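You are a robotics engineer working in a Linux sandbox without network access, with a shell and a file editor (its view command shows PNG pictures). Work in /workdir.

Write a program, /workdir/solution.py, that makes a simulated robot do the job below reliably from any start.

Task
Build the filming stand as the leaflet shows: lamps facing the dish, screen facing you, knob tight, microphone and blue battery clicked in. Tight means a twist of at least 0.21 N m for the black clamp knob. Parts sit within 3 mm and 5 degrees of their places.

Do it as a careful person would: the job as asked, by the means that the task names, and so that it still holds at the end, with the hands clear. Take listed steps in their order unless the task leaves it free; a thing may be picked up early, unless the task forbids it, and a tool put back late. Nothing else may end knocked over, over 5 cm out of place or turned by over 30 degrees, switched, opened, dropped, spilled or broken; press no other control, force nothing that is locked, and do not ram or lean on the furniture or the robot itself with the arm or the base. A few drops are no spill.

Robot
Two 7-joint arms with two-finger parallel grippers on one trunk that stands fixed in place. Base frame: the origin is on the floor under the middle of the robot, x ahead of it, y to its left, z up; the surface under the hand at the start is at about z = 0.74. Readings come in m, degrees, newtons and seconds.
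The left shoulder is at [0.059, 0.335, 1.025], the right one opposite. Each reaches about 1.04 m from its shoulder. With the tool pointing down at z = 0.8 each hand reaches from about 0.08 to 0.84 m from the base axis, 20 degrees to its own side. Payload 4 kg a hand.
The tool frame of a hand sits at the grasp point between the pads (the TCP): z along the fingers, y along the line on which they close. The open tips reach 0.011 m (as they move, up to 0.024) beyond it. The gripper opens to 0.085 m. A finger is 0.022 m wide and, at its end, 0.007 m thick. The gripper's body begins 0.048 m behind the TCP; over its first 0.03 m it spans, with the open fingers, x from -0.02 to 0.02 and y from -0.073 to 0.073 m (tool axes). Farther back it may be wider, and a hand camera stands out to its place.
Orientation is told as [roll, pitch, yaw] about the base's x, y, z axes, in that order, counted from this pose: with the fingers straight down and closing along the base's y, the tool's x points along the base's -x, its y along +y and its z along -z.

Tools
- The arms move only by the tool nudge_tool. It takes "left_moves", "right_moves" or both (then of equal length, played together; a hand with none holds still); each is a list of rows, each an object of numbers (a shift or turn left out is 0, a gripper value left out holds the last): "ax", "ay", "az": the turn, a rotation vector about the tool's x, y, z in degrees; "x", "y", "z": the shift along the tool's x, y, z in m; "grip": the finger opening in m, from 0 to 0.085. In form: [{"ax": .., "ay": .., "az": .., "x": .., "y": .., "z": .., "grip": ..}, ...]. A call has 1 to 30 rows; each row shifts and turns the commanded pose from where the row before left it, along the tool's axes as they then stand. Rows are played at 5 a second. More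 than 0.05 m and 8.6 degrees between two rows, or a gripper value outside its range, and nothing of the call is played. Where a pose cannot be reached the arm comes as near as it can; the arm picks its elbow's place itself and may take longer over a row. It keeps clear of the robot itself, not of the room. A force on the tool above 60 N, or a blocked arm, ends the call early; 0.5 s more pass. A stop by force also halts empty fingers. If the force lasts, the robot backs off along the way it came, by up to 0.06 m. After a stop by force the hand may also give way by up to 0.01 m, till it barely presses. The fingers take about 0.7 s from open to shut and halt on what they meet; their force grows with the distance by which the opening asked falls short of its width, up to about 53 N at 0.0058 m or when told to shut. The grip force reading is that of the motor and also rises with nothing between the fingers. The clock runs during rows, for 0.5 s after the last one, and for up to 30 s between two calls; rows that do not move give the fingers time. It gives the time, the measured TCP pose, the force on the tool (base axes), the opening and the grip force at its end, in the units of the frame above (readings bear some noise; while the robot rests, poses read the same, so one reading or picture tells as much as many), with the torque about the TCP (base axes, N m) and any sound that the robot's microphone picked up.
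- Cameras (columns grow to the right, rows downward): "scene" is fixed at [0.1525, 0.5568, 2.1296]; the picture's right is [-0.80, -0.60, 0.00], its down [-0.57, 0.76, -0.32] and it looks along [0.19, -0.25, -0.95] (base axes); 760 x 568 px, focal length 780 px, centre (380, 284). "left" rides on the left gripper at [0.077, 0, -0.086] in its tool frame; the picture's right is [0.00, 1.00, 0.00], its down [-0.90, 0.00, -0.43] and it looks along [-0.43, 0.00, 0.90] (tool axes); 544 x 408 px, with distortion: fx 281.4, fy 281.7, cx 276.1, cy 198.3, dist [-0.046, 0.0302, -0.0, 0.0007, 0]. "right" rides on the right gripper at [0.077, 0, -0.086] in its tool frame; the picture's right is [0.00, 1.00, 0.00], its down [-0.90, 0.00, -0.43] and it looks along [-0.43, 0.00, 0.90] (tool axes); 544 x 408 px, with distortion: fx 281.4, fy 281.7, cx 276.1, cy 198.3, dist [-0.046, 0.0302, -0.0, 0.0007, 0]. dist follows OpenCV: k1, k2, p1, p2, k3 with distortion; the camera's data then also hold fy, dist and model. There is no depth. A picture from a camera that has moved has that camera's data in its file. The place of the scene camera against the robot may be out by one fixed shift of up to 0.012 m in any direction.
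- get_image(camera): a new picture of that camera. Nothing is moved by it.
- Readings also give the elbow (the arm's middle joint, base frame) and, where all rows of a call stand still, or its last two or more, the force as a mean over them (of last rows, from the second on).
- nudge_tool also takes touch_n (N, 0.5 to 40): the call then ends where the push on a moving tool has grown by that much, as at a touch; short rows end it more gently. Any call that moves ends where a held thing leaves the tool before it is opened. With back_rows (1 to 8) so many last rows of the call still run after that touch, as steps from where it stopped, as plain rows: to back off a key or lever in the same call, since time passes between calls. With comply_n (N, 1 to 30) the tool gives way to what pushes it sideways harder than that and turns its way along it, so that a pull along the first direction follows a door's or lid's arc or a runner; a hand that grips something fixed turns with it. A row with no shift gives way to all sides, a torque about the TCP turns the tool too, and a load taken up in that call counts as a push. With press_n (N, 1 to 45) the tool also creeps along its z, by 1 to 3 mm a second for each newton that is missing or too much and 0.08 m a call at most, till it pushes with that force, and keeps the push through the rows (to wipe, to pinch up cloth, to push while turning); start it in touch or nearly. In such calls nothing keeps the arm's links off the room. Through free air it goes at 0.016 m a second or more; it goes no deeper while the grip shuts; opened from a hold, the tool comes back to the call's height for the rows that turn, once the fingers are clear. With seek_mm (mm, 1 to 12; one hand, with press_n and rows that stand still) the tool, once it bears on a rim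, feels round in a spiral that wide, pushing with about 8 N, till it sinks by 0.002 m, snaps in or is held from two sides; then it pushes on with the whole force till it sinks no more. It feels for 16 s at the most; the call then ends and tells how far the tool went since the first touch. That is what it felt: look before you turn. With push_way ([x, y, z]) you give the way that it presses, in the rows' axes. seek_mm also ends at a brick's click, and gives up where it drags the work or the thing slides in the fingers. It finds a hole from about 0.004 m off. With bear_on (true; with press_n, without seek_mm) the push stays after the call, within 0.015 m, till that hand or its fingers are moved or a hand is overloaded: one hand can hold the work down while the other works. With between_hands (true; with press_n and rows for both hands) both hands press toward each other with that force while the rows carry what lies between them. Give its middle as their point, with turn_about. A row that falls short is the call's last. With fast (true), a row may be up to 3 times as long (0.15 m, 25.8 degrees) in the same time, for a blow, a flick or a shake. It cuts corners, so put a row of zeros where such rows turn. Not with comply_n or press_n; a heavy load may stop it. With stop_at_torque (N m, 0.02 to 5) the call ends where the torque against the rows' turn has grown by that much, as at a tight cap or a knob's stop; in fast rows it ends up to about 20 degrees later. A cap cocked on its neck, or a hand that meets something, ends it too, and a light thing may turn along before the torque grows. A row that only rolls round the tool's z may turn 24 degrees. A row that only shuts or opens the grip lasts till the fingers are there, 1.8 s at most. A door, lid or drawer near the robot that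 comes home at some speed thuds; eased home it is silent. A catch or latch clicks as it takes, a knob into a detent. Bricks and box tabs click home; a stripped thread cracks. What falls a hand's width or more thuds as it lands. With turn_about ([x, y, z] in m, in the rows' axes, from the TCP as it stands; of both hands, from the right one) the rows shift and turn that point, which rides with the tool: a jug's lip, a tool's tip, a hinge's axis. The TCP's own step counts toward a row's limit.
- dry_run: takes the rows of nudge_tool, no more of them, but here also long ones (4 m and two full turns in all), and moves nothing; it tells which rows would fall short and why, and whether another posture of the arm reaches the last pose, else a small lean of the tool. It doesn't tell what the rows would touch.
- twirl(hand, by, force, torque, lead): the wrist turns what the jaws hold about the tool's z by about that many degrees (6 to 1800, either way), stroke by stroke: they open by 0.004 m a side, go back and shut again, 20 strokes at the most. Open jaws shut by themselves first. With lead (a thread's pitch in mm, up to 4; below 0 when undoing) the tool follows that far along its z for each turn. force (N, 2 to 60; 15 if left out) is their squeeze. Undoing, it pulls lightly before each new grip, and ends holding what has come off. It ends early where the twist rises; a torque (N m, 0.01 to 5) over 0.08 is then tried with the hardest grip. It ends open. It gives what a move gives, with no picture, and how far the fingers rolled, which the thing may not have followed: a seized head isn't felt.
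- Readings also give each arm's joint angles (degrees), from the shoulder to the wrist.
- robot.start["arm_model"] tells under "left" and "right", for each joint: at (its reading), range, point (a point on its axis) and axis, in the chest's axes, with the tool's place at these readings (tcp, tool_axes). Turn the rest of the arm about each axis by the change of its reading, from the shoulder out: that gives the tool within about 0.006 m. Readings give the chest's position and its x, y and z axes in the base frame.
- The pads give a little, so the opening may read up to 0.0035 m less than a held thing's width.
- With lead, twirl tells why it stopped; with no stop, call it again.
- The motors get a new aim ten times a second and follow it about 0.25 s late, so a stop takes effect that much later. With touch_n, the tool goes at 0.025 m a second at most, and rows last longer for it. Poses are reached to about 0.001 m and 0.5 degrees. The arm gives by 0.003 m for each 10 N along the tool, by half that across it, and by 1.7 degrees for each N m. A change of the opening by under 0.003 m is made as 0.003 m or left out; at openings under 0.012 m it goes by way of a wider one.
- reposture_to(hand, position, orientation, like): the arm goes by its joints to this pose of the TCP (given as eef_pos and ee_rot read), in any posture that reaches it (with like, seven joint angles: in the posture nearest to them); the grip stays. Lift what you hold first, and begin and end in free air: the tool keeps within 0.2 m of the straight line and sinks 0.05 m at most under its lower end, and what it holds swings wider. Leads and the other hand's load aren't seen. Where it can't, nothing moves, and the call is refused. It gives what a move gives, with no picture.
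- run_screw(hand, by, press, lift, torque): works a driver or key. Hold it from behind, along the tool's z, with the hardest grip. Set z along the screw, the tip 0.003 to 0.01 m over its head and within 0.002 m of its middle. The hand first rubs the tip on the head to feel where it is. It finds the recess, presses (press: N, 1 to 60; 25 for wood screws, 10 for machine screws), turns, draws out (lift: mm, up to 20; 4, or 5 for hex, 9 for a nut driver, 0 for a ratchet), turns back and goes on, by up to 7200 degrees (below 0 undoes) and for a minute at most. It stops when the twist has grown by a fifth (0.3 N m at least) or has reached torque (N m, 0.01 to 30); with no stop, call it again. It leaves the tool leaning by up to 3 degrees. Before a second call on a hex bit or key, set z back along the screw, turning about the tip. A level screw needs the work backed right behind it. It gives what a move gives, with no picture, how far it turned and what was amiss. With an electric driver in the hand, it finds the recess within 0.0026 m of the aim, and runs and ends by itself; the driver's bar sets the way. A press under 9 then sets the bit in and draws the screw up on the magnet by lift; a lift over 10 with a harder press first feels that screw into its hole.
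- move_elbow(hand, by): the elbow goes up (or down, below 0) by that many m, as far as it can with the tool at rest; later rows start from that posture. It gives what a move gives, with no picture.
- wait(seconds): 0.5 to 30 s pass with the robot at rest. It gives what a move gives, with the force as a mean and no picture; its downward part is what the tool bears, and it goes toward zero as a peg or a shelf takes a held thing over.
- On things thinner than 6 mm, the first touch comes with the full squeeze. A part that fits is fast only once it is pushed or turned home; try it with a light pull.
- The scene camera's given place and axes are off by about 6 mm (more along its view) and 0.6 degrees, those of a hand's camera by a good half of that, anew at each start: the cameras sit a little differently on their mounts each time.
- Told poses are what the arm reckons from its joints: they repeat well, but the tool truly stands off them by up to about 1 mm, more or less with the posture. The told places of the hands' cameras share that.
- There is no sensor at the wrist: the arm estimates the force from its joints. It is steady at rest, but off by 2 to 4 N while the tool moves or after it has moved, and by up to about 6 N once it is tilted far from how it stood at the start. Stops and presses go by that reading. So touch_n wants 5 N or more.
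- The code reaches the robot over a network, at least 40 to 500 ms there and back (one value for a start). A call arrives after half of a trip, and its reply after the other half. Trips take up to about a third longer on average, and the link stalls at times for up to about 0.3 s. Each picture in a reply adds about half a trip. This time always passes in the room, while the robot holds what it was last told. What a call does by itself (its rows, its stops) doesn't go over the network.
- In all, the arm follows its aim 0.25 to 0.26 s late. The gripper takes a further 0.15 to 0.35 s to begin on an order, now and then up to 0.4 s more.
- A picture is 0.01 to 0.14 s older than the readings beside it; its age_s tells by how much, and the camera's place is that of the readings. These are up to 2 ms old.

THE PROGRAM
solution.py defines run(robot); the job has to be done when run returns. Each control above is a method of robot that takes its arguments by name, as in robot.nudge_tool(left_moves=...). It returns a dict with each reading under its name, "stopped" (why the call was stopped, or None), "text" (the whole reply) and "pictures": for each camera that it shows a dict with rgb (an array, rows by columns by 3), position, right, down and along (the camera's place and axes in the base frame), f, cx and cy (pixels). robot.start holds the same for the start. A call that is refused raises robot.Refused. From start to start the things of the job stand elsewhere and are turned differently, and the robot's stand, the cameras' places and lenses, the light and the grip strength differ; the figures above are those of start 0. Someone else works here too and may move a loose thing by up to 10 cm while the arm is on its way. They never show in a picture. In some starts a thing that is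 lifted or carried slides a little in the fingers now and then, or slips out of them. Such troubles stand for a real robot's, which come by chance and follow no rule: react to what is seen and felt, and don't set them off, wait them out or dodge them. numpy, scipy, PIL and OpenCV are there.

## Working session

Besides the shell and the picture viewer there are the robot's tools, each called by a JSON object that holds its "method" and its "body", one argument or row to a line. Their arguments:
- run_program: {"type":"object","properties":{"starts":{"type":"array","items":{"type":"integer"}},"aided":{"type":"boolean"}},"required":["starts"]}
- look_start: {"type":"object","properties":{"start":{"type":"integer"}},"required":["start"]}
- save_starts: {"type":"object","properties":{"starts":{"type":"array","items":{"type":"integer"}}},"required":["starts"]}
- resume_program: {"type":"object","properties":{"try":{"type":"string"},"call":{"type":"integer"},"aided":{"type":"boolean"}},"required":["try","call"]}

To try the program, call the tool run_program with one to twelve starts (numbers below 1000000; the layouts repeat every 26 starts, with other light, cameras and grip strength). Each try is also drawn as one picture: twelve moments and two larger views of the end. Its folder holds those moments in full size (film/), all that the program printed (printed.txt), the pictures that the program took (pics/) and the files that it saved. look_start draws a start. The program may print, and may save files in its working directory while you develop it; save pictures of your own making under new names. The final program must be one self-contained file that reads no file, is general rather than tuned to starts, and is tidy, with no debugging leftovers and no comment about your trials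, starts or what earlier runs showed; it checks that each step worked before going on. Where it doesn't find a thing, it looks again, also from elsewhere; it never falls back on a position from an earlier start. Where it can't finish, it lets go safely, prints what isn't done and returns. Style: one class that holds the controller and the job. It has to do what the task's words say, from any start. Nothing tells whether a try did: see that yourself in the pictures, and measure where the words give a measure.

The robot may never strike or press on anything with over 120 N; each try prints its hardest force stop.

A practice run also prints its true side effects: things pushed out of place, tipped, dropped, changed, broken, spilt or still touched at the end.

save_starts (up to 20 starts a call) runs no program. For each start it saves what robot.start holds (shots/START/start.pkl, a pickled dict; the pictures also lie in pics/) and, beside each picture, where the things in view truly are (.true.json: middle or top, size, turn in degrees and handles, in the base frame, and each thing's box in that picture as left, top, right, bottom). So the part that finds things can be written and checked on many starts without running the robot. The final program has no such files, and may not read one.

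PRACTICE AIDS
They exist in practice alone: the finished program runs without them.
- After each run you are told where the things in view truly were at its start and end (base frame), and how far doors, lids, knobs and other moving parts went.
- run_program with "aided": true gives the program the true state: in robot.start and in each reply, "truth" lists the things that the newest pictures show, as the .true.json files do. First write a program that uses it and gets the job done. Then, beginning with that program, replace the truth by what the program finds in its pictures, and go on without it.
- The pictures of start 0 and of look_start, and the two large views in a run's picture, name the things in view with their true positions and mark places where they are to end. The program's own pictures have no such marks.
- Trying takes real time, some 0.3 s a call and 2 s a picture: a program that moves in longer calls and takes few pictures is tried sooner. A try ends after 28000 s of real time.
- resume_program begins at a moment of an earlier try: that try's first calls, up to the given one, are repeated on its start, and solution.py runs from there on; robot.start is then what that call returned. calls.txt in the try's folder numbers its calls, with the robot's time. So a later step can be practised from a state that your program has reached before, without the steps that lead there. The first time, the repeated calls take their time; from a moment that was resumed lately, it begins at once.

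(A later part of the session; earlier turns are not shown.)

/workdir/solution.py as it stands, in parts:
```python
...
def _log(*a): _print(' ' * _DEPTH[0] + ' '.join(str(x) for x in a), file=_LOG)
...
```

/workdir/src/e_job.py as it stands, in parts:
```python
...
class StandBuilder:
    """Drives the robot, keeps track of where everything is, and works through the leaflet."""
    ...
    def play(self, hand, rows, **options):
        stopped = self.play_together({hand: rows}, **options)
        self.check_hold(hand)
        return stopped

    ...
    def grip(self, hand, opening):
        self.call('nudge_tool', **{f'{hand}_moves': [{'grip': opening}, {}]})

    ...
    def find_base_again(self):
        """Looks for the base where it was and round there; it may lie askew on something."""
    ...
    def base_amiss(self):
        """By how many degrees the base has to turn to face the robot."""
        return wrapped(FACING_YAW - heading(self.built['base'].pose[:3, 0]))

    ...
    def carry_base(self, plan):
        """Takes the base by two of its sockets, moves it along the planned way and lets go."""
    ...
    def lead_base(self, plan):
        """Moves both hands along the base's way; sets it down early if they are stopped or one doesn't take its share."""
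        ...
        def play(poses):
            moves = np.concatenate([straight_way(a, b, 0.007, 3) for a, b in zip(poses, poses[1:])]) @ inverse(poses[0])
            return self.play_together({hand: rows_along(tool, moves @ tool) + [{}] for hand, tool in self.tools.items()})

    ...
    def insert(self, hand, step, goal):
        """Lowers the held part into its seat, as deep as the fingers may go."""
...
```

```bash
cd /workdir && sed -n 700,1000p src/e_job.py
```

```text
            goal = cleared(self.body(hand), shifted(self.tools[hand], short * EX), self.obstacles(hand), 0)
            route = self.route(hand, [goal], (0.014,))
            if route and strain(self.arms[hand], goal) < 3:
                self.follow(hand, route)

    def fetch(self, part, plan):
        """Carries out a plan as far as holding the part in the hand that is to place it, and returns that hand."""
        self.lift(self.take(part, plan))
        self.draw_in(plan.hand)
        if plan.second is None:
            return plan.hand
        self.pass_over(plan.hand, plan)
        return OTHER[plan.hand]

    def put_down(self, hand, goal):
        part = self.held[hand]
        self.travel(hand, cleared(self.body(hand), goal @ part.grasp.pose, joined(self.scenery(part)), 0.06))
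        self.feel_to(hand, shifted(goal @ part.grasp.pose, -0.025 * EZ), 6)
        self.let_go(hand)
        part.doubtful = True
        self.rise(hand, 0.05)

    def set_aside(self, part, plan=None):
        """Takes a part that is in the way, or lies badly, to a free patch of a tray."""
        plan = plan or self.plan_transfer(part, *self.spare_places(part))
        if plan is None:
            raise RuntimeError(f'the {part.kind} is in the way and cannot be moved')
        self.put_down(self.fetch(part, plan), plan.goal)
        self.find_again(part)
        part.pose = nearest_alike(part.shape, part.pose, plan.goal)

    def free_hand(self, hand):
        """After a trouble: puts down what the hand holds, or else opens it, and takes it clear."""
        part = self.held.get(hand)
        if part:
            self.rise(hand, 0.01)
            goals, extra = self.spare_places(part)
            grasp = Record(**{name: np.array([value]) for name, value in vars(part.grasp).items()})
            options = grasp_options({hand: self.arms[hand]}, part.shape, grasp, goals, *self.scenery(part), 85, 45)
            costs, obstacles = options.costs[hand][0] + extra, joined(self.scenery(part))
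            for k in cheapest(costs, 12):
                if self.can_go(hand, part, part.grasp, [options.tools[0, k]], obstacles, True):
                    return self.put_down(hand, goals[k])
            return self.put_down(hand, shifted(part.pose, apply(goals[0], part.shape.middle) - apply(part.pose, part.shape.middle)))
        if box_gaps(self.body(hand), self.tools[hand], joined(self.scenery()))[0] < 0.015:
            self.rise(hand)

    def clear_hands(self):
        """Frees the hands and takes them to their sides, as far as each will."""
        for hand in self.freest_first():
            try:
                self.free_hand(hand)
                self.rest(hand)
            except RuntimeError as trouble:
                print(trouble)

    # ----- The leaflet's steps --------------------------------------------------------------------

    def base_amiss(self):
        """By how many degrees the base has to turn to face the robot."""
        return wrapped(FACING_YAW - heading(self.built['base'].pose[:3, 0]))

    def place_base(self):
        """Brings the base within easy reach, flat on the table and with its front to the robot."""
        base = self.built['base']
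        target = np.array([max(self.edge + 0.115, min(base.pose[0, 3], 0.52)), self.middle])
        for _ in range(8):
            amiss = self.base_amiss()
            square = abs(amiss) < 10 and lean_of(base.shape, base.pose) < 1
            far = base.pose[0, 3] > target[0] + 0.04
            if square and not far:
                return
            plan = self.plan_base(target, amiss) or (far and self.plan_base(target, 0))
            if not plan:
                raise RuntimeError('there is no way to move the base')
            if square and base.pose[0, 3] - plan.way[-1, 0, 3] < 0.03:
                return
            if plan.blocking:
                self.set_aside(plan.blocking[0])
            else:
                self.carry_base(plan)
                self.find_base_again()
        raise RuntimeError('the base did not come all the way')

    def plan_base(self, target, amiss):
        """The way for the base, a grasp for each hand and the loose parts that lie in that way; or None."""
        base, grasps = self.built['base'], grasps_of('base')
        fixed = joined(placed(thing.shape.hull, thing.pose) for thing in self.furniture.values() if thing is not base)
        loose = [part for part in self.parts if part.pose is not None]
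        boxes = [placed(part.shape.hull, part.pose) for part in loose]
        lift, suiting = (BASE_LIFT, balanced) if abs(amiss) > 15 or lean_of(base.shape, base.pose) > 1 else (0, apart)
        way = base_way(base.pose, target, amiss, lift, base.shape.hull, fixed, joined(boxes))
        gaps = [box_gaps(base.shape.hull, way, one) for one in boxes]
        blocking = [part for part, gap in zip(loose, gaps) if gap.min() < min(MM, gap[0] - 2 * MM) or lift and gap[-1] < LANDING_GAP]
        grasps = chosen(grasps, (grasps.cost < 0.6) & (grasps.pose[:, 2, 2] < -0.8) & (grasps.pose[:, 2, 3] > 0.041))
        options = grasp_options(self.arms, base.shape, grasps, way[[*range(0, len(way), 3), -1]], *self.scenery(base, *blocking), 45, 25)
        costs = [options.costs[hand].mean(1) + 3 * grasps.cost + 1.5 * np.abs(grasps.pose[:, 0, 1]) for hand in HANDS]
        for _, *pair in itertools.islice(grasp_pairs(grasps, *costs, suiting, 0.025), 40):
            for order in (1, -1):
                holds = {hand: chosen(grasps, g) for hand, g in zip(HANDS[::order], pair[::order])}
                if self.can_carry(holds, way):
                    return Record(holds=holds, way=way, lift=lift, blocking=blocking)
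        return None

    def can_carry(self, holds, way):
        """Whether the arms, one after the other, can get from their resting postures to the base and along its way."""
        scenery, arms = joined(self.scenery()), []
        for hand, hold in holds.items():
            tools, arm = way @ hold.pose, self.arms[hand]
            above = shifted(cleared(hand_boxes(OPEN), tools[0], scenery), 0.005 * EZ)
            route = self.route_from_rest(hand, above, hand_boxes(OPEN), joined([scenery, *[boxes[0] for boxes in arms]]), 0.025)
            track = route and followed(arm, route.joints, tools)
            if track is None:
                return False
            arms.append([arm_boxes(arm, joints, tool, hold.width + 0.022) for joints, tool in zip(track, tools)])
        return all(box_gaps(one, np.eye(4), other)[0] > 0.005 for one, other in zip(*arms))

    def carry_base(self, plan):
        """Takes the base by two of its sockets, moves it along the planned way and lets go."""
        base = self.built['base']
        for hand in HANDS:
            self.unwind(hand)
        for hand, hold in plan.holds.items():
            self.reach_round(hand, base, hold)
        try:
            for hand in HANDS:
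                self.shut_on(hand, 'base', plan.holds[hand])
            start = self.tools['left']
            self.lead_base(plan)
            base.pose = on_table(self.tools['left'] @ inverse(start) @ base.pose)
        finally:
            self.play_together({hand: [{'grip': plan.holds[hand].width + 0.018}, {}] for hand in HANDS})
        for hand in HANDS:
            self.rise(hand, 0.05)
        for hand in self.freest_first():
            self.unwind(hand)

    def lead_base(self, plan):
        """Moves both hands along the base's way; sets it down early if they are stopped or one doesn't take its share."""
        starts = dict(self.tools)
        way = shifted(plan.way, 0.2 * (plan.way[:, 2:3, 3] - TABLE) * EZ)  # the arms sag under the load

        def play(poses):
            moves = np.concatenate([straight_way(a, b, 0.007, 3) for a, b in zip(poses, poses[1:])]) @ inverse(poses[0])
            return self.play_together({hand: rows_along(tool, moves @ tool) + [{}] for hand, tool in self.tools.items()})

        def bears(hand):
            return self.spans(hand, plan.holds[hand]) and self.readings[f'{hand}_wrist_force'][2] < -2.5

        if play(way[:2]) or plan.lift and not all(map(bears, HANDS)) or play(way[1:]):
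            shares = np.linspace(0.1, 1, 10)[:, None]
            self.play_together({hand: rows_along(tool, shifted(tool, (starts[hand][2, 3] - tool[2, 3]) * shares * EZ))
                                for hand, tool in self.tools.items() if bears(hand)}, touch_n=20)

    def seat_of(self, step):
        return self.built[step.host].pose @ step.seat

    def height_over_seat(self, part, step):
        """How far the part stands above its seat; infinite if it isn't in line with it."""
        local = inverse(self.seat_of(step)) @ nearest_alike(part.shape, part.pose, self.seat_of(step))
        return local[2, 3] if np.linalg.norm(local[:2, 3]) < 0.005 and angle_of(local) < 9 else np.inf

    def parts_for(self, step):
        """The loose parts of the step's kind; only the one at the seat, if one has been left there."""
        parts = [part for part in self.parts if part.kind == step.kind and self.is_loose(part)]
        shape, seat = SHAPES[step.kind], self.seat_of(step)
        there = [part for part in parts if part.pose is not None and box_gaps(shape.hull, part.pose, placed(shape.hull, seat))[0] < 0.01]
        return there[:1] or parts

    def plan_step(self, step, detours=3):
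        """The loose part that is the easiest to bring to the step's seat, and the plan; clears the way if need be."""
        parts, turns = self.parts_for(step), SHAPES[step.kind].symmetries
        goals = self.seat_of(step) @ (turns[turns[:, 2, 2] > 0] if parts[0].keyed else turns)
        extra, usable = np.zeros(len(goals)), None
        if step.kind == 'knob':
            poses = grasps_of('knob').pose
            usable = (poses[:, 2, 2] < -0.999) & (np.linalg.norm(poses[:, :2, 3], axis=1) < MM)
        elif step.depth > 0.012:
            goals = np.concatenate([goals, shifted(goals, (step.depth - 0.009) * EZ)])
            extra = np.r_[extra, extra + 1.5]
        planner = functools.partial(self.plan_transfer, goals=goals, extra=extra, usable=usable)
        seen = [part for part in parts if not part.doubtful]
        plans = sorted(((planner(part), part) for part in seen), key=lambda item: item[0].cost if item[0] else np.inf)
        for plan, part in plans:
            if plan and (plan.cost < 12 or detours == 0):
                return part, plan
            relay = detours and self.plan_relay(part, planner, plan.cost - 5 if plan else np.inf)
            if relay:
                self.set_aside(part, relay)
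                return self.plan_step(step, detours - 1)
            if plan:
                return part, plan
        for part in seen if detours else ():
            near = [other for other in self.parts if other is not part and other.pose is not None and self.is_loose(other)]
            near.sort(key=lambda other: box_gaps(other.shape.hull, other.pose, placed(part.shape.hull, part.pose), 0.1)[0])
            for other in near[:3]:
                if planner(part, without=[other]) or self.plan_transfer(part, *self.spare_places(part), without=[other]):
                    self.set_aside(other)
                    return self.plan_step(step, detours - 1)
        for part in parts:
            part.doubtful = True
        raise RuntimeError(f'there is no way to take a {step.kind} to its place')

    def plan_relay(self, part, planner, most):
        """A plan that lays the part down where the planner then finds a cheaper way for it, or None."""
        goals, extra = self.spare_places(part, 600)
        was, best = part.pose, None
        for goal in best_distinct(part.shape, goals, -extra, 0.08, 12):
            first = self.plan_transfer(part, goal[None], 0)
            part.pose = goal
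            then = first and planner(part)
            part.pose = was
            if then and first.cost + then.cost < most:
                best, most = first, first.cost + then.cost
            if most < 9:
                break
        return best

    def hover_pose(self, hand, step, goal):
        """A tool pose over the seat from which the camera sees the host past the held part."""
        part, host = self.held[hand], self.built[step.host]
        obstacles, body = joined(self.scenery(part)), self.body(hand)
        above = cleared(body, goal @ part.grasp.pose, obstacles, step.depth + 0.015)
        back = unit(-above[:3, 0] * (1, 1, 0))
        mouth = apply(host.pose, host.shape.points)
        mouth = mouth[np.argsort(np.linalg.norm(mouth - apply(self.seat_of(step), step.depth * EZ), axis=1))[:80]]
        best, least = above, np.inf
        for shift, lift in itertools.product((0, 0.015, 0.03, 0.045), (0, 0.02)):
            tool = shifted(above, shift * back + lift * EZ)
            screens = placed(joined([placed(part.shape.hull, inverse(part.grasp.pose)), finger_boxes(part.grasp.width)]), tool)
            cost = boxes_hide(screens, apply(tool, MOUNT[:3, 3]), mouth).mean() + 6 * (shift + lift)
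            if cost < least and box_gaps(body, tool, obstacles)[0] > 0.012 and strain(self.arms[hand], tool) < strain(self.arms[hand], above) + 1:
                best, least = tool, cost
        return best

    def look_across(self, hand, step):
        """A list with the other hand's view of the held part, shifted so that it shows the host where that is thought to be."""
        other, host = OTHER[hand], self.built[step.host]
        mouth = apply(step.seat, (step.depth + 0.004) * EZ)
        across = unit(self.tools[hand][:3, 1] * (1, 1, 0))
        views = self.look_at(other, apply(host.pose, mouth), 0.22, [side * across - 0.8 * EZ for side in (-1, 1)])
        self.rest(other)
        for view in views:
            found = refitted(host.shape, host.pose, [view], self.known(host), spreads(0.05, 0.05, 1.5, 0.5), [0.002], SLIDING)
            if found.edges > 0.3:
                view.camera = shifted(view.camera, apply(host.pose, mouth) - apply(found.pose, mouth))
        return views

    def aim(self, hand, step, both):
        """Looks at the host and at the held part, with one camera or both; tells whether the part sits as it was thought."""
        view = self.look(hand)
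        self.see_stand(view, step.host)
        return not both and self.see_held(hand, [view]) or self.see_held(hand, [view, *self.look_across(hand, step)])

    def over_seat(self, hand, step, goal, least):
        """Moves the held part sideways to over its seat, at least so high; returns the tool's pose with it seated."""
        part, up = self.held[hand], self.seat_of(step)[:3, 2]
        tool = nearest_alike(part.shape, self.seat_of(step), goal) @ part.grasp.pose
        self.shift_to(hand, shifted(tool, max((self.tools[hand][:3, 3] - tool[:3, 3]) @ up, step.depth + least) * up))
        return tool

    def line_up(self, hand, step, goal):
        """Brings the held part just over its seat, and starts anew if it turns out to have slid in the fingers."""
        for _ in range(4):
            self.travel(hand, self.hover_pose(hand, step, goal))
            if self.aim(hand, step, False):
                tool, up = self.over_seat(hand, step, goal, 0.012), self.seat_of(step)[:3, 2]
                if self.feel_to(hand, shifted(tool, (step.depth + 0.006) * up)) > 0.003:
                    self.shift_to(hand, shifted(self.tools[hand], 0.005 * up))
                if self.aim(hand, step, True):
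                    return self.over_seat(hand, step, goal, 0.003)
            self.rise(hand, 0.015)
        raise RuntimeError(f'the {step.kind} does not keep its place in the hand')

    def insert(self, hand, step, goal):
        """Lowers the held part into its seat, as deep as the fingers may go."""
        part = self.held[hand]
        for _ in range(3):
            tool, up = self.line_up(hand, step, goal), self.seat_of(step)[:3, 2]
            heights = np.arange(0, max(step.depth - 0.006, MM), MM)
            widths = np.full(len(heights), part.grasp.width)
            free = np.isfinite(crowding(widths, shifted(tool, heights[:, None] * up), *self.scenery(part)))
            if not free.any() and step.kind != 'knob':
                raise RuntimeError(f'the {part.kind} sits too badly in the hand')
            self.clicked = False
            if self.press_in(hand, step, tool, up, heights[np.argmax(free)]):
                return
            self.rise(hand, 0.015)
        raise RuntimeError(f'the {part.kind} does not go into its seat')

    def press_in(self, hand, step, tool, up, lowest):
        """Goes down to the lowest height over `tool`, feeling round for the hole if need be; tells whether the part is in."""
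        part = self.held[hand]

        def height():
            return (self.tools[hand][:3, 3] - tool[:3, 3]) @ up

        def lower(force):
            aside = apply(part.pose, part.shape.middle) - apply(tool @ inverse(part.grasp.pose), part.shape.middle)
            self.feel_to(hand, shifted(tool, aside + ((lowest or -0.002) - aside @ up) * up), force)
```

```bash
cd /workdir && ls runs/042_start157 && cut -c1-200 runs/042_start157/log.txt | head -70
```

```text
calls.txt
ck_base.pkl
ck_end.pkl
ck_reflector_card.pkl
film
film.png
log.txt
ov
pics
printed.txt
solution.py
===== base after call 63 t=0 real=0
> place_base
 > plan_base [0.43 0.08] -97.3932
 < plan_base cpu=2.6 .
 > carry_base .
  > unwind left
   #64 t=116 nudge l n=7 {'fast': True} p=[ 410.5  612.6 1070.1] r=[ 0.  0. 90.] F=[ 0.9  0.5 -1.5] w=85.3 g=0 q=[-38  19   1  78   0  82 129]  
   #65 t=117 repos l n=0 {'position': [0.41, 0.61, 1.07], 'orientation': [-0.0, -0.0, 90.0], 'like': [-38.96, 19.2, 0.1, 78.62, -0.03, 82.17, 129.08]} p=[ 410.6  612.7 1070. ] r=[ 0.  0. 90.] F=[ 0.7 
  > unwind right
   #66 t=118 nudge r n=3 {'fast': True} p=[ 410.3 -447.2 1070.1] r=[  0.  -0. -90.] F=[-0.6 -0.4 -0.8] w=85.3 g=0 q=[-62  15 -56  92  12  80  95]  
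   #67 t=120 repos r n=0 {'position': [0.44, -0.43, 1.07], 'orientation': [3.52, -1.53, -86.98], 'like': [-46.55, 11.61, -39.15, 91.22, 8.36, 76.08, 99.51]} p=[ 438.4 -430.  1073.9] r=[  4.  -2. -87.]
   #68 t=121 repos r n=0 {'position': [0.44, -0.43, 1.07], 'orientation': [3.53, -1.74, -86.99], 'like': [-32.28, 9.46, -20.84, 91.65, 4.26, 75.68, 103.94]} p=[ 437.8 -431.6 1075. ] r=[  4.  -2. -87.]
   #69 t=123 repos r n=0 {'position': [0.41, -0.45, 1.07], 'orientation': [0.0, 0.0, -90.0], 'like': [-19.4, 8.33, -0.68, 93.0, 0.1, 78.67, 108.69]} p=[ 410.4 -447.1 1070. ] r=[ -0.  -0. -90.] F=[-0.7
  > reach_round left base@[432.9  77.6 740.1][-0.1 -0.1  7.4] grasp([-100.  -30.   44.][180.   0.   0.] w=24 c=0.3)
   #70 t=126 nudge l n=12 {'fast': True} p=[338.7  34.2 813.3] r=[   0.    0. -172.] F=[ 0.9  0.  -0.2] w=85.3 g=0 q=[ 78  39  46 114 -40  44 -15]  
   ~ 0071_001_reach_round_base d=[0.3 0.  0. ][ 0. -0. -0.] due=2711 e=0.71 c=0.76
   #72 t=129 nudge l n=3  p=[338.3  34.9 814.6] r=[   0.    0. -172.] F=[ 1.   0.2 -0.4] w=46.5 g=0 q=[ 78  39  46 114 -40  44 -15]  
   #73 t=131 nudge l n=8 {'touch_n': 8} p=[337.   35.8 783.4] r=[   0.   -0. -173.] F=[ 0.8  0.1 -0.1] w=46.5 g=0 q=[ 75  42  42 115 -44  40 -11]  
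  > reach_round right base@[433.2  77.7 740.1][-0.1 -0.1  7.3] grasp([ 98.7 -30.   41.5][180.  15.   0.] w=24 c=0.4)
   #74 t=134 nudge r n=11 {'fast': True} p=[534.7  62.3 813.3] r=[   0.  -15. -172.] F=[-1.1 -0.3 -0.4] w=85.3 g=0 q=[ 43  66  22  42 -26  89 -19]  
   ~ 0075_002_reach_round_base d=[-0.5 -0.3 -0. ][0.  0.  0.1] due=3328 e=0.62 c=0.80
   #76 t=136 nudge r n=3  p=[535.3  59.9 811.9] r=[   0.  -15. -172.] F=[-0.6  0.6 -0.6] w=46.5 g=0 q=[ 43  66  22  42 -26  89 -19]  
   #77 t=138 nudge r n=8 {'touch_n': 8} p=[534.3  60.5 781.1] r=[   0.  -15. -173.] F=[-1.2 -0.4 -0.4] w=46.5 g=0 q=[ 43  68  22  43 -26  86 -19]  
  #78 t=140 nudge l n=2  p=[337.   34.8 784. ] r=[   0.   -0. -173.] F=[ 0.7 -2.   0. ] w=24.8 g=42 q=[ 75  42  42 115 -44  40 -12]  
  #79 t=141 nudge r n=2  p=[534.4  60.  781.5] r=[   0.  -15. -173.] F=[-1.1 -0.3  0. ] w=24.8 g=42 q=[ 43  68  22  43 -26  86 -19]  
  #80 t=144 nudge l n=5  p=[337.4  36.2 808.2] r=[   1.   -0. -173.] F=[ -0.1  -1.2 -13.4] w=24.8 g=42 q=[ 62  34  22 114 -22  36 -32]  
  #81 t=150 nudge l n=30  p=[364.  185.  810.8] r=[  0.  -1. 115.] F=[  0.5  -2.6 -10.1] w=24.8 g=41 q=[ 26  28   1 124   0  29  39]  
  #82 t=155 nudge l n=19  p=[443.  202.  786.6] r=[ 0. -2. 90.] F=[ 0.3 -0.4 -8.2] w=24.8 g=42 q=[ 15  36  -6 113   9  32  62]  
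  #83 t=157 nudge l n=2  p=[443.4 201.7 786.6] r=[ 0. -1. 90.] F=[ 1.3  0.  -0.6] w=42.5 g=0 q=[ 14  36  -7 113   9  32  63]  
  #84 t=158 nudge l n=4  p=[443.1 201.9 836.5] r=[ 0. -1. 90.] F=[ 0.7  0.2 -2.4] w=42.5 g=0 q=[ 13  30  -8 111   8  40  64]  
  #85 t=160 nudge r n=4  p=[442.9   2.6 830.5] r=[  1. -16.  90.] F=[-1.2 -0.5  1.3] w=42.5 g=0 q=[ 55  40  34 103 -51  48 -82]  
  > unwind left
   #86 t=162 nudge l n=9 {'fast': True} p=[ 409.9  612.2 1070.2] r=[ 0. -0. 90.] F=[-0.2 -0.4 -0.2] w=42.5 g=0 q=[-39  19  -1  78   0  82 128]  
   #87 t=163 repos l n=0 {'position': [0.41, 0.61, 1.07], 'orientation': [-0.0, -0.0, 90.0], 'like': [-38.96, 19.2, 0.1, 78.62, -0.03, 82.17, 129.08]} p=[ 410.   612.2 1070.4] r=[ 0. -0. 90.] F=[-0.2 
  > unwind right
   #88 t=167 nudge r n=13 {'fast': True} p=[ 410.9 -447.1 1071.3] r=[  0.   0. -90.] F=[1.3 0.9 0.3] w=42.5 g=0 q=[-73  37 -96  91  37  92  68]  
   #89 t=168 repos r n=0 {'position': [0.42, -0.4, 1.07], 'orientation': [-2.28, 0.22, -85.16], 'like': [-63.65, 31.02, -84.23, 90.2, 30.03, 88.99, 73.35]} p=[ 422.  -403.  1065.9] r=[ -2.   0. -85.] 
   #90 t=170 repos r n=0 {'position': [0.43, -0.38, 1.06], 'orientation': [-3.89, 0.13, -82.59], 'like': [-54.66, 25.39, -71.15, 89.72, 23.32, 86.09, 79.41]} p=[ 427.3 -377.6 1059.1] r=[ -4.   0. -83.
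   #91 t=171 repos r n=0 {'position': [0.43, -0.37, 1.06], 'orientation': [-4.49, -0.21, -81.91], 'like': [-45.74, 20.3, -56.25, 89.77, 16.97, 83.61, 85.97]} p=[ 429.7 -369.7 1055.2] r=[ -4.   0. -82.
   #92 t=173 repos r n=0 {'position': [0.43, -0.38, 1.06], 'orientation': [-3.99, -0.56, -83.0], 'like': [-36.89, 15.77, -39.54, 90.32, 10.98, 81.55, 93.04]} p=[ 429.3 -380.4 1055.9] r=[ -4.  -0. -83.
   #93 t=174 repos r n=0 {'position': [0.42, -0.41, 1.06], 'orientation': [-2.43, -0.6, -85.73], 'like': [-28.11, 11.78, -21.01, 91.4, 5.36, 79.9, 100.61]} p=[ 424.1 -406.9 1061.2] r=[ -2.  -0. -86.] 
   #94 t=176 repos r n=0 {'position': [0.41, -0.45, 1.07], 'orientation': [0.0, 0.0, -90.0], 'like': [-19.4, 8.33, -0.68, 93.0, 0.1, 78.67, 108.69]} p=[ 409.8 -447.  1069.9] r=[  0.   0. -90.] F=[-0.9
 > find_base_again
  #95 t=177 nudge l n=2  p=[ 410.   612.4 1070.2] r=[ 0. -0. 90.] F=[-1.3 -0.7 -0.6] w=85.3 g=0 q=[-39  19  -1  78   0  82 128]  
  #96 t=180 nudge l n=8 {'fast': True} p=[432.1 252.1 957.2] r=[ -0.  35. 105.] F=[-0.9  2.5 -2.8] w=85.3 g=0 q=[-29  17 -15 118 -40  53 116]  
  #98 t=182 nudge l n=6 {'fast': True} p=[403.9  92.7 997. ] r=[-12. -10.  60.] F=[-0.6  0.  -1.2] w=85.3 g=0 q=[ 32  12 -14 105  19  56  66]  
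  #100 t=184 nudge l n=4 {'fast': True} p=[499.2  37.6 995.9] r=[ 12. -10.  60.] F=[ 1.8 -0.4  0.2] w=85.3 g=0 q=[ 33  43 -12  55  15  97  76]  
  ~ 0101_003_find_base_again_base d=[ 0.2 -0.6 -0. ][ 0.   0.  -0.2] due=7417 e=0.72 c=0.97
  ~ 0101_004_find_base_again_base d=[-0.1  0.  -0.2][0.1 0.1 0. ] due=7410 e=0.72 c=0.97
  ~ 0101_005_find_base_again_base d=[-0.  0. -0.][0. 0. 0.] due=7417 e=0.72 c=0.97
  ~ 0101_006_find_base_again_base d=[-0.1  0.1 -0.2][0.1 0.1 0. ] due=7410 e=0.72 c=0.97
  ~ 0101_007_see_trays_greytray d=[ 0.2 -0.1  0. ][ 0. -0.  0.] due=3211 e=0.63 c=0.88
  ~ 0101_008_see_trays_beigetray d=[-1.   0.1  0. ][-0.  -0.  -0.3] due=1110 e=0.42 c=0.88
 < find_base_again cpu=4.0 None
< place_base cpu=7.8 None
===== reflector card after call 101 t=184 real=69
```

```bash
cd /workdir && sed -n 1000,1210p src/e_job.py; cat build.py
```

```text
        lower(6)
        if step.depth < 0.01:
            return True
        if height() > max(step.depth - 0.007, lowest + 0.002):
            self.play(hand, [{}], press_n=10, seek_mm=3, push_way=(-up @ self.tools[hand][:3, :3]).tolist())
        if lowest + 0.002 < height() < step.depth - 0.001:
            lower(11)
        if height() > max(0.6 * step.depth, lowest + 0.002):
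            return False
        if step.clicks and not lowest:
            self.press_to_click(hand, up)
        return True

    def bear_down(self, hand, up, force):
        """Moves the hand's aim by as much as the arm gives, so that it comes to push with about this force."""
        tool = self.tools[hand]
        more = (force - up @ self.readings[f'{hand}_wrist_force']) * GIVE * (1 + (up @ tool[:3, 2]) ** 2) / 2
        self.play(hand, rows_along(tool, straight_way(tool, shifted(tool, -more * up), 0.002)) + [{}] * 3)

    def press_to_click(self, hand, up):
        """Pushes ever harder until a click is heard or the hand sinks too far, and eases off."""
        start = self.tools[hand][:3, 3]
        for force in (18, 26, 34, 42, 49, 51):
            if not self.clicked and (start - self.tools[hand][:3, 3]) @ up < 0.007:
                self.bear_down(hand, up, force)
        self.bear_down(hand, up, 3)

    def tighten(self, hand):
        """Screws the knob down until the twist has risen to what is asked."""
        knob = self.held.pop(hand)
        knob.doubtful, start = True, self.tools[hand][2, 3]
        for _ in range(6):
            reply = self.call('twirl', hand=hand, by=1800, force=20, torque=KNOB_TWIST, lead=KNOB_PITCH)
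            if reply['stopped']:
                break
        knob.pose = shifted(knob.pose, (self.tools[hand][2, 3] - start) * EZ)
        if 'torque asked' not in str(reply['stopped']):
            raise RuntimeError(f'the knob did not get tight: {reply["stopped"]}')

    def push_home(self, part, step):
        """Pushes on the part's top with shut fingertips; returns the hand and the part's height over its seat as felt."""
        seat, height = self.seat_of(step), self.height_over_seat(part, step)
        top = apply(nearest_alike(part.shape, part.pose, seat), step.press)
        yaws = heading(seat[:3, 1]) + np.arange(0, 360, 180 if step.kind in ('head', 'camera') else 30)
        yaw, pitch = np.array(list(itertools.product(yaws, (0, -12, 12, -24, 24)))).T
        r = tool_rotation(yaw, pitch)
        tools = pose(r, top - r @ (tip_reach(0) * EZ) - 0.011 * np.sign(-r[:, 2, :1] * (pitch != 0)[:, None]) * r[:, :, 0])
        costs = (pitch / 12) ** 2 + crowding(np.zeros(len(tools)), shifted(tools, -(height + MM) * EZ), *self.scenery(part))
        costs = np.array([costs + strain(self.arms[hand], shifted(tools, 0.02 * EZ)) + 3 * np.linalg.norm(self.tools[hand][:3, 3] - top)
                          + (angle_of(inverse(self.tools[hand]) @ tools) / 150) ** 2 for hand in HANDS])
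        for h, k in zip(*np.unravel_index(cheapest(costs.ravel(), 30), costs.shape)):
            hand, above = HANDS[h], shifted(tools[k], 0.025 * EZ)
            if self.route_from_rest(hand, above, hand_boxes(0), joined([*self.scenery(), self.resting_boxes(OTHER[hand])])):
                break
        else:
            raise RuntimeError(f'there is no way to push on the {part.kind}')
        self.rest(OTHER[hand])
        if box_gaps(hand_boxes(0), self.tools[hand], self.obstacles(hand))[0] < 0.01:
            self.rise(hand)
        self.grip(hand, 0)
        self.travel(hand, above)
        self.shift_to(hand, shifted(tools[k], 0.01 * EZ))
        home = shifted(tools[k], -height * EZ)
        self.feel_to(hand, shifted(home, -0.006 * EZ), 10)
        if step.clicks:
            self.press_to_click(hand, EZ)
        elif self.tools[hand][2, 3] > home[2, 3] + 0.0015:
            self.bear_down(hand, EZ, 24)
        felt = self.tools[hand][2, 3] - home[2, 3]
        self.shift_to(hand, shifted(self.tools[hand], 0.045 * EZ), 0.012)
        return hand, felt

    def seated_fit(self, part, step, views):
        """The best pose for a part that stands in its seat, upright or leaning in its play, home or not."""
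        others = self.known(part)
        play = np.degrees(MM / step.depth) * (np.ptp(part.shape.corners, axis=0) < 0.025)
        leans = pose(np.array([turn(EX, a * play[1]) @ turn(EY, b * play[0]) for a in (0, -1, 1) for b in (0, -1, 1)]))
        pivot = pose(position=step.depth / 2 * EZ)
        heights = pose(position=np.arange(0, step.depth + 0.003, 0.003)[:, None, None] * EZ)
        poses = self.seat_of(step) @ pivot @ leans @ inverse(pivot) @ heights
        scores = overall_scores(part.shape, poses.reshape(-1, 4, 4), views, MM).reshape(poses.shape[:2]) - 0.01 * angle_of(leans)
        poses = [poses[k, np.argmax(scores[k])] for k in np.unique([0, np.argmax(scores.max(1))])]
        poses = [fitted(part.shape, t, views, others, spreads(1.5, 2, 0.7, 1), 3, about=t[:3, 3]) for t in poses]
        home, *raised = [judged(part.shape, t, views, others) for t in poses]
        return raised[0] if raised and raised[0].evidence > 1.15 * home.evidence + 5 else home

    def look_in_seat(self, part, step):
        """Looks from several sides whether a part that was let go of at its seat stands in it."""
        middle = apply(self.seat_of(step), part.shape.middle)
        found = self.seated_fit(part, step, self.look_round(middle, 0.24, 3, 35))
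        if found.edges > 0.3 and found.colours > 0.3:
            part.pose, part.doubtful = found.pose, False

    def see_seated(self, hand, part, step):
        """Looks at a part that has just been let go of, and returns how far above its seat it stands."""
        part.doubtful = True
        if self.opening(hand) < OPEN - 0.005 and box_gaps(hand_boxes(OPEN), self.tools[hand], self.obstacles(hand))[0] > 0.008:
            self.grip(hand, OPEN)
        view = self.look(hand)
        self.see_stand(view, step.host)
        found = self.seated_fit(part, step, [view])
        if found.edges > 0.4 and found.colours > 0.4:
            part.pose, part.doubtful = found.pose, False
        else:
            self.look_in_seat(part, step)
        if part.doubtful:
            raise RuntimeError(f'the {part.kind} does not show in its seat')
        return self.height_over_seat(part, step)

    def fit_part(self, step):
        """One step of the leaflet: fetches the part, puts it in, drives it home and checks it."""
        part = self.parts_for(step)[0]
        height = np.inf if part.doubtful else self.height_over_seat(part, step)
        if step.kind == 'knob' or part.jammed or height > step.depth - 0.004:
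            part, plan = self.plan_step(step)
            on_thread = step.kind == 'knob' and height < step.depth - 0.0015
            hand = self.take(part, plan) if on_thread else self.fetch(part, plan)
            if not on_thread:
                self.insert(hand, step, plan.goal)
            if step.kind == 'knob':
                self.tighten(hand)
            else:
                self.let_go(hand)
            part.doubtful, part.jammed = True, False
            self.rise(hand, 0.04)
            height = self.see_seated(hand, part, step)
        self.finish_part(part, step, height)

    def finish_part(self, part, step, height):
        """Pushes a part home if it stands proud of its seat or hasn't clicked, and notes it as built."""
        if step.kind not in ('dish', 'knob') and np.isfinite(height) and (height > 0.002 or step.clicks and not self.clicked):
            hand, felt = self.push_home(part, step)
            height = self.see_seated(hand, part, step)
            if abs(felt) < 0.002 and np.isfinite(height):
                part.pose, height = shifted(part.pose, -height * EZ), 0
        if height > (0.005 if step.kind == 'dish' else 0.003):
            part.jammed = not (step.clicks and self.clicked)
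            raise RuntimeError(f'the {part.kind} is not home')
        if step.clicks and not self.clicked:
            if part.shape.reversible:  # then its catch is at the other end
                part.pose, part.keyed, part.jammed = part.pose @ pose(turn(EX, 180), 2 * part.shape.middle), True, True
            raise RuntimeError(f'the {part.kind} did not click')
        part.pose = shifted(part.pose, -height * EZ)
        self.built[step.name] = part

    def settle_doubts(self, step):
        """Looks again for the loose parts that may have moved, and for those that the step needs and were not found."""
        for part in self.parts:
            wanted = step is not None and part.kind == step.kind
            if part.doubtful and self.is_loose(part) and (wanted or part.pose is not None):
                if wanted and part.pose is not None and np.isfinite(self.height_over_seat(part, step)):
                    self.look_in_seat(part, step)
                if part.doubtful:
                    self.find_again(part)

    def persist(self, name, action, step=None):
        """Tries an action a few times, freeing the hands and looking again after each trouble."""
        self.tried = {hand: [] for hand in HANDS}
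        for attempt in range(9):
            try:
                if attempt:
                    self.clear_hands()
                if not self.held:
                    if self.built['base'].doubtful or attempt in (2, 5):
                        self.find_base_again()
                    self.settle_doubts(step)
                    return action()
            except RuntimeError as trouble:
                print(f'{name}: {trouble}')
        raise RuntimeError(f'gave up on the {name}')

    def check_stand(self):
        """Looks round the finished stand, and counts as loose what clearly no longer shows in its seat."""
        views = self.look_round(self.built['base'].pose[:3, 3] + 0.1 * EZ, 0.32, 6, 40)
        results = [self.seated_fit(self.built[step.name], step, views) for step in STEPS]
        for step, found in zip(STEPS, results):
            if step.host not in self.built or found.due > 200 and found.edges < 0.15 and found.colours < 0.25:
                self.built.pop(step.name).doubtful = True

    def build(self):
        self.find_everything()
        try:
            self.persist('base', self.place_base)
        except RuntimeError as trouble:
            print(trouble)
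        for _ in range(2):
            for step in STEPS:
                if step.name not in self.built:
                    self.persist(step.name, functools.partial(self.fit_part, step), step)
            self.check_stand()
            if all(step.name in self.built for step in STEPS):
                break

    def run(self):
        try:
            self.build()
        except RuntimeError as trouble:
            print(trouble)
        for _ in range(3):
            self.clear_hands()
        undone = [step.name for step in STEPS if step.name not in self.built]
        if 'base' in self.built and abs(self.base_amiss()) > 20:
            undone.append('turning the screen to the front')
        print('Not done: ' + ', '.join(undone) if undone else 'The filming stand is built.')


def run(robot):
    StandBuilder(robot).run()
"""python build.py [final] [resume=ck.pkl] [stop=name]"""
import glob,sys,re
text=''.join(open(f).read() for f in sorted(glob.glob('/workdir/src/*.py')))
o=dict(a.split('=') for a in sys.argv[1:] if '=' in a)
if 'final' not in sys.argv:
    r=o.get('resume'); r=r and '/workdir/'+r
    text+=f"\n\n_RESUME={r!r}\n_STOP={o.get('stop')!r}\n"+open('/workdir/harness.py').read()
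    if r:
        name=r.split('ck_')[-1][:-4].replace('_',' ')
        print([l for l in open(r.rsplit('/',1)[0]+'/log.txt') if l.startswith('===== '+name+' after')])
open('/workdir/solution.py','w').write(text);compile(text,'solution.py','exec');print(len(text.split('\n')),'lines')
```

```bash
cd /workdir && cat harness.py; tail -5 runs/042_start157/calls.txt | cut -c1-300; grep -n "^ *80" runs/042_start157/calls.txt | cut -c1-600
```

```text
# ===== development harness (never part of the final file) =====
import os, pickle, time, traceback, io, json, warnings
warnings.filterwarnings('ignore')
np.set_printoptions(precision=2, suppress=True, linewidth=200)
_LOG = open('log.txt', 'w', buffering=1); _DEPTH = [0]; _B = [None]; _T0 = time.time(); _print = print; _TROUBLES = []
os.makedirs('ov', exist_ok=True)
def _log(*a): _print(' ' * _DEPTH[0] + ' '.join(str(x) for x in a), file=_LOG)
def print(*a):
    _log('!!', *a); _TROUBLES.append(' '.join(map(str, a)))
def _show(t): return 'None' if t is None else f"{np.round(t[:3,3]*1000,1)}{np.round(Rotation.from_matrix(t[:3,:3]).as_euler('xyz',degrees=True),1)}"
def _diff(a, b):
    d = inverse(a) @ b; return f"{np.round(d[:3,3]*1000,1)}{np.round(np.degrees(rotation_vector(d[:3,:3])),1)}"
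def _kind(shape): return next((k for k, v in SHAPES.items() if v is shape), '?')
class _Pickler(pickle.Pickler):
    def persistent_id(self, o): return _kind(o) if isinstance(o, Record) and hasattr(o, 'skin_paints') else None
class _Unpickler(pickle.Unpickler):
    def persistent_load(self, k): return SHAPES[k]
class _Logged:
    def __init__(s, robot, n): s.r, s.start, s.Refused, s.n, s.truth, s.clock = robot, robot.start, robot.Refused, n, None, 0
    def __getattr__(s, name):
        def call(**k):
            s.n += 1
            try: R = getattr(s.r, name)(**k)
            except s.r.Refused as e:
                _log(f'#{s.n} {name} REFUSED', e); raise
            if name == 'get_image':
                s.truth = R.get('truth'); return R
            h = k.get('hand') or ('left' if 'left_moves' in k else 'right'); rows = k.get(h + '_moves', [])
            opts = {a: (np.round(b, 2).tolist() if isinstance(b, list) else b) for a, b in k.items() if not a.endswith('_moves') and a != 'hand' and b is not False}
            extra = '|'.join(l for l in R['text'].split('\n') if not l.startswith(('left_', 'right_', 'chest', 'clock', 'stopped', 'stops so', 'left joints', 'right joints')))
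            s.clock = R['clock']
            _log(f"#{s.n} t={R['clock']:.0f} {name[:5]} {h[0]} n={len(rows)} {opts or ''} p={np.round(np.array(R[h+'_eef_pos'])*1000,1)} r={np.round(R[h+'_ee_rot'])} F={np.array(R[h+'_wrist_force'])} w={R[h+'_width']*1000:.1f} g={R[h+'_grasp_force']:.0f} q={np.round(R[h+'_joint angles']).astype(int)}",
                 ('STOP ' + R['stopped'][:150]) if R['stopped'] else '', extra[:200])
            return R
        return call
def _brief(x):
    if isinstance(x, Record):
        if hasattr(x, 'name'): return x.name
        if hasattr(x, 'kind'): return x.kind + '@' + _show(x.pose)
        if hasattr(x, 'second'): return f'plan(cost={x.cost:.1f} {x.hand} {_brief(x.grasp)} second={_brief(x.second)})'
        if hasattr(x, 'shut') and x.pose.ndim == 2: return f'grasp({_show(x.pose)} w={x.width*1000:.0f} c={x.cost:.1f})'
        if hasattr(x, 'evidence'): return f"found({_show(x.pose)} due={x.due:.0f} e={x.edges:.2f} c={x.colours:.2f} lead={getattr(x,'lead',9):.2f})"
        return '.'
    if isinstance(x, np.ndarray): return _show(x) if x.shape == (4, 4) else str(x.round(3)) if x.size < 8 else f'[{len(x)}]'
    if isinstance(x, (list, tuple)): return '(' + ' '.join(map(_brief, x)) + ')' if len(x) < 4 else f'[{len(x)}]'
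    return f'{x:.4f}' if isinstance(x, float) else str(x)[:30]
def _traced(name):
    f = getattr(StandBuilder, name)
    def g(self, *a, **k):
        _log(f'> {name}', *map(_brief, a)); _DEPTH[0] += 1; t = time.process_time()
        try: out = f(self, *a, **k)
        finally: _DEPTH[0] -= 1
        if out is not None or time.process_time() - t > 3: _log(f'< {name} cpu={time.process_time()-t:.1f}', _brief(out))
        return out
    setattr(StandBuilder, name, g)
for _n in ('find_everything find_furniture find_parts find_in look_closer find_again find_base_again plan_transfer plan_passing reach_round carry_base look_across find_placed check_stand pass_over put_down set_aside '
           'free_hand place_base plan_base insert line_up press_in tighten push_home see_seated unwind inspect').split():
    if hasattr(StandBuilder, _n): _traced(_n)
def _tile(view, shape, t, others, size=300):
    px = project(view, apply(t, shape.corners))[0].clip(0, view.size); c = (px.min(0) + px.max(0)) / 2
    r = min(max((px.max(0) - px.min(0)).max() / 2 * 1.3, 40), 272); z = size / (2 * r); off = c - r
    img = cv2.warpAffine(view.image, np.array([[z, 0, (-off[0] + 0.5) * z - 0.5], [0, z, (-off[1] + 0.5) * z - 0.5]]), (size, size), flags=cv2.INTER_CUBIC).clip(0, 255).astype(np.uint8)
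    idx, w = visible_edges(view, shape, t, others); P = apply(t, shape.points[idx]); T = shape.tangents[idx] @ t[:3, :3].T * shape.lengths[idx][:, None] * 0.2
    for p, q in zip(*[(project(view, P + s * T)[0] - off + 0.5) * z - 0.5 for s in (-1, 1)]): cv2.line(img, tuple((p * 16).astype(int)), tuple((q * 16).astype(int)), (0, 255, 0), 1, cv2.LINE_AA, 4)
    return np.ascontiguousarray(img[::-1, ::-1])
_COUNT = [0]
def _note(tag, shape, t0, found, views, known, **more):
    _COUNT[0] += 1; n = _B[0].robot.n; name = f'ov/{n:04d}_{_COUNT[0]:03d}_{tag}_{_kind(shape).replace(" ","")}'
    _log(f'~ {name[3:]} d={_diff(t0, found.pose)} due={found.due:.0f} e={found.edges:.2f} c={found.colours:.2f}')
    img = np.hstack([_tile(v, shape, found.pose, known) for v in views[:3]]); cv2.putText(img, name[3:], (2, 12), 0, 0.42, (255, 255, 0)); cv2.imwrite(name + '.jpg', img[..., ::-1], [1, 92])
    with open(name + '.pkl', 'wb') as f: _Pickler(f).dump(dict(shape=shape, t=t0, pose=found.pose, views=[v.call for v in views], known=known, **more))
_refitted = refitted
def refitted(shape, t, views, known, *a, **k):
    found = _refitted(shape, t, views, known, *a, **k)
    import sys; _note(sys._getframe(1).f_code.co_name, shape, t, found, views, known, args=a, kw=k); return found
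_seated_fit = StandBuilder.seated_fit
def _seated_fit2(self, part, step, views):
    found = _seated_fit(self, part, step, views)
    if views: _note('seated', part.shape, self.seat_of(step), found, views, self.known(part))
    return found
StandBuilder.seated_fit = _seated_fit2
_view_of = StandBuilder.view_of
def _view_of2(self, hand, picture):
    v = _view_of(self, hand, picture); v.call = f'{self.robot.n:04d}_{hand}'
    with open(f'ov/v{v.call}.pkl', 'wb') as f: pickle.dump(dict(picture=picture, hand=hand, tool=v.tool, blinds=v.blinds, correction=self.corrections[hand], truth=self.robot.truth), f)
    return v
StandBuilder.view_of = _view_of2
_persist = StandBuilder.persist
def _persist2(self, name, *a, **k):
    state = {k: v for k, v in vars(self).items() if k != 'robot'}; state['readings'] = {k: v for k, v in self.readings.items() if k != 'pictures'}
    with open(f'ck_{name.replace(" ", "_")}.pkl', 'wb') as f: _Pickler(f).dump((self.robot.n, state))
    _log(f'===== {name} after call {self.robot.n} t={self.robot.clock:.0f} real={time.time()-_T0:.0f}')
    if name == _STOP: raise KeyboardInterrupt
    out = _persist(self, name, *a, **k)
    return out
StandBuilder.persist = _persist2
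def run(robot):
    logged = _Logged(robot, 0)
    if _RESUME: logged.start = pickle.load(open('/workdir/shots/0/start.pkl', 'rb'))
    b = _B[0] = StandBuilder(logged)
    if _RESUME:
        b.robot.n, state = _Unpickler(open(_RESUME, 'rb')).load(); vars(b).update(state); StandBuilder.find_everything = lambda self: None; StandBuilder.place_base = (lambda self: None) if 'ck_base' not in _RESUME else StandBuilder.place_base
        fresh = vars(b.add_part('card', None)); b.parts.pop()
        for p in b.parts: vars(p).update({k: v for k, v in fresh.items() if not hasattr(p, k)})
    try: b.run()
    except KeyboardInterrupt: pass
    except Exception: _log(traceback.format_exc()); _TROUBLES.append(traceback.format_exc()[-600:])
    with open('ck_end.pkl', 'wb') as f: _Pickler(f).dump((b.robot.n, {k: v for k, v in vars(b).items() if k not in ('robot', 'readings')}))
    _print('\n'.join(t[:600 if 'Traceback' in t or 'File' in t else 110] for t in _TROUBLES[:5] + _TROUBLES[5:][-2:]))
    _print(f'troubles={len(_TROUBLES)} calls={b.robot.n} t={b.robot.clock:.0f} real={time.time()-_T0:.0f} cpu={time.process_time():.0f}')
97 179.7 s get_image
98 182.0 s nudge_tool
99 182.1 s get_image
100 184.1 s nudge_tool
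101 184.1 s get_image
80:80 143.9 s nudge_tool
```

```bash
cd /workdir && cat tmp/ed.py && python - <<'E'
import sys; sys.path.insert(0,'tmp')
p='src/e_job.py'; s=open(p).read()
s=s.replace("""        for _ in range(8):
            amiss = self.base_amiss()""","""        carried = 0
        for _ in range(8):
            amiss = self.base_amiss()""")
s=s.replace("""                self.carry_base(plan)
                self.find_base_again()""","""                self.carry_base(plan, weigh=plan.lift > 0 and carried < 2)  # a force reading may be off for good
                self.find_base_again()
                carried += 1""")
s=s.replace("def carry_base(self, plan):","def carry_base(self, plan, weigh):")
s=s.replace("            self.lead_base(plan)\n","            self.lead_base(plan, weigh)\n")
s=s.replace("def lead_base(self, plan):","def lead_base(self, plan, weigh):")
s=s.replace("if play(way[:2]) or plan.lift and not all","if play(way[:2]) or weigh and not all")
open(p,'w').write(s)
E
python build.py resume=runs/039_start157/ck_base.pkl "stop=reflector card" && cat >> solution.py <<'E'
_shut = StandBuilder.shut_on; _n = [0]
def _shut2(self, hand, kind, grasp):
    _shut(self, hand, kind, grasp)
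    if hand == 'right' and kind == 'base' and not _n[0]:
        _n[0] = 1; self.grip(hand, 0.029)
StandBuilder.shut_on = _shut2
_pt = StandBuilder.play_together
def _pt2(self, rows, **o):
    s = _pt(self, rows, **o)
    if len(rows) != 1: _log('   both', self.readings['left_wrist_force'], self.readings['right_wrist_force'], self.readings['right_width'])
    return s
StandBuilder.play_together = _pt2
E
```

```text
import re
def sub(f,a,b,n=1):
    p='/workdir/src/'+f if '/' not in f else f; s=open(p).read()
    assert s.count(a)>=1,('missing',a[:80])
    assert n==0 or s.count(a)==n,('count',s.count(a),a[:80])
    open(p,'w').write(s.replace(a,b))
def redef(f,name,text):
    """replace a function/method by name (text includes its def line)"""
    p='/workdir/src/'+f; s=open(p).read()
    m=re.search(r'^( *)(@[^\n]*\n *)?def '+name+r'\(',s,re.M); assert m,name
    ind=len(m.group(1)); rest=s[m.end():]
    e=re.search(r'\n+(?= {0,%d}[^ \n)])'%ind,rest)
    end=m.end()+(e.start() if e else len(rest.rstrip('\n')))
    if not text: 
        open(p,'w').write(s[:m.start()].rstrip('\n')+s[end:]); return
    open(p,'w').write(s[:m.start()]+text.strip('\n')+s[end:])
['===== base after call 63 t=111 real=421\n']
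2961 lines
```

{"method": "resume_program", "body": {
  "try": "039_start157",
  "call": 63
}}

```text
start 157: the program ran to its end; ended at 249 s after 72 calls; force stops 0; side effects: none; picture: runs/043_start157/film.png
truly, at the start (base frame, m): camera stand base middle [0.433, 0.077, 0.772], turned 7.0 degrees; small tasting dish middle [0.347, 0.257, 0.763], turned 82.0 degrees; white reflector card middle [0.519, 0.468, 0.79], turned -94.0 degrees; blue monitor middle [0.508, 0.314, 0.807], turned -94.0 degrees; white power bank middle [0.681, 0.346, 0.75], turned 89.0 degrees; square column middle [0.6, 0.493, 0.843], turned -94.0 degrees; red boom middle [0.437, 0.429, 0.766], turned -175.0 degrees; small black camera middle [0.442, -0.183, 0.773], turned 171.0 degrees; orange windshield middle [0.504, -0.41, 0.762], turned 34.0 degrees; lamp stalk middle [0.595, 0.408, 0.795], turned -94.0 degrees; grey lamp head middle [0.33, -0.17, 0.775], turned -5.0 degrees; yellow lamp battery middle [0.479, -0.048, 0.746], turned 1.0 degrees; lamp diffuser middle [0.593, -0.13, 0.781], turned -90.0 degrees; lamp stalk middle [0.591, 0.348, 0.795], turned -94.0 degrees; grey lamp head middle [0.364, -0.23, 0.775], turned 162.0 degrees; yellow lamp battery middle [0.62, -0.193, 0.77], turned -105.0 degrees
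truly, at the end (base frame, m): camera stand base middle [0.469, 0.102, 0.772], turned -90.0 degrees; small tasting dish middle [0.347, 0.257, 0.763], turned 82.0 degrees; white reflector card middle [0.519, 0.468, 0.79], turned -94.0 degrees; blue monitor middle [0.508, 0.314, 0.807], turned -94.0 degrees; white power bank middle [0.681, 0.346, 0.75], turned 89.0 degrees; square column middle [0.6, 0.493, 0.843], turned -94.0 degrees; red boom middle [0.437, 0.429, 0.766], turned -175.0 degrees; small black camera middle [0.442, -0.183, 0.773], turned 171.0 degrees; orange windshield middle [0.504, -0.41, 0.762], turned 34.0 degrees; lamp stalk middle [0.595, 0.408, 0.795], turned -94.0 degrees; grey lamp head middle [0.33, -0.17, 0.775], turned -5.0 degrees; yellow lamp battery middle [0.479, -0.048, 0.746], turned 1.0 degrees; lamp diffuser middle [0.593, -0.13, 0.781], turned -90.0 degrees; lamp stalk middle [0.591, 0.348, 0.795], turned -94.0 degrees; grey lamp head middle [0.364, -0.23, 0.775], turned 162.0 degrees; yellow lamp battery middle [0.62, -0.193, 0.77], turned -105.0 degrees
base: the left hand did not arrive: it fell short
troubles=1 calls=135 t=249 real=122 cpu=14
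```

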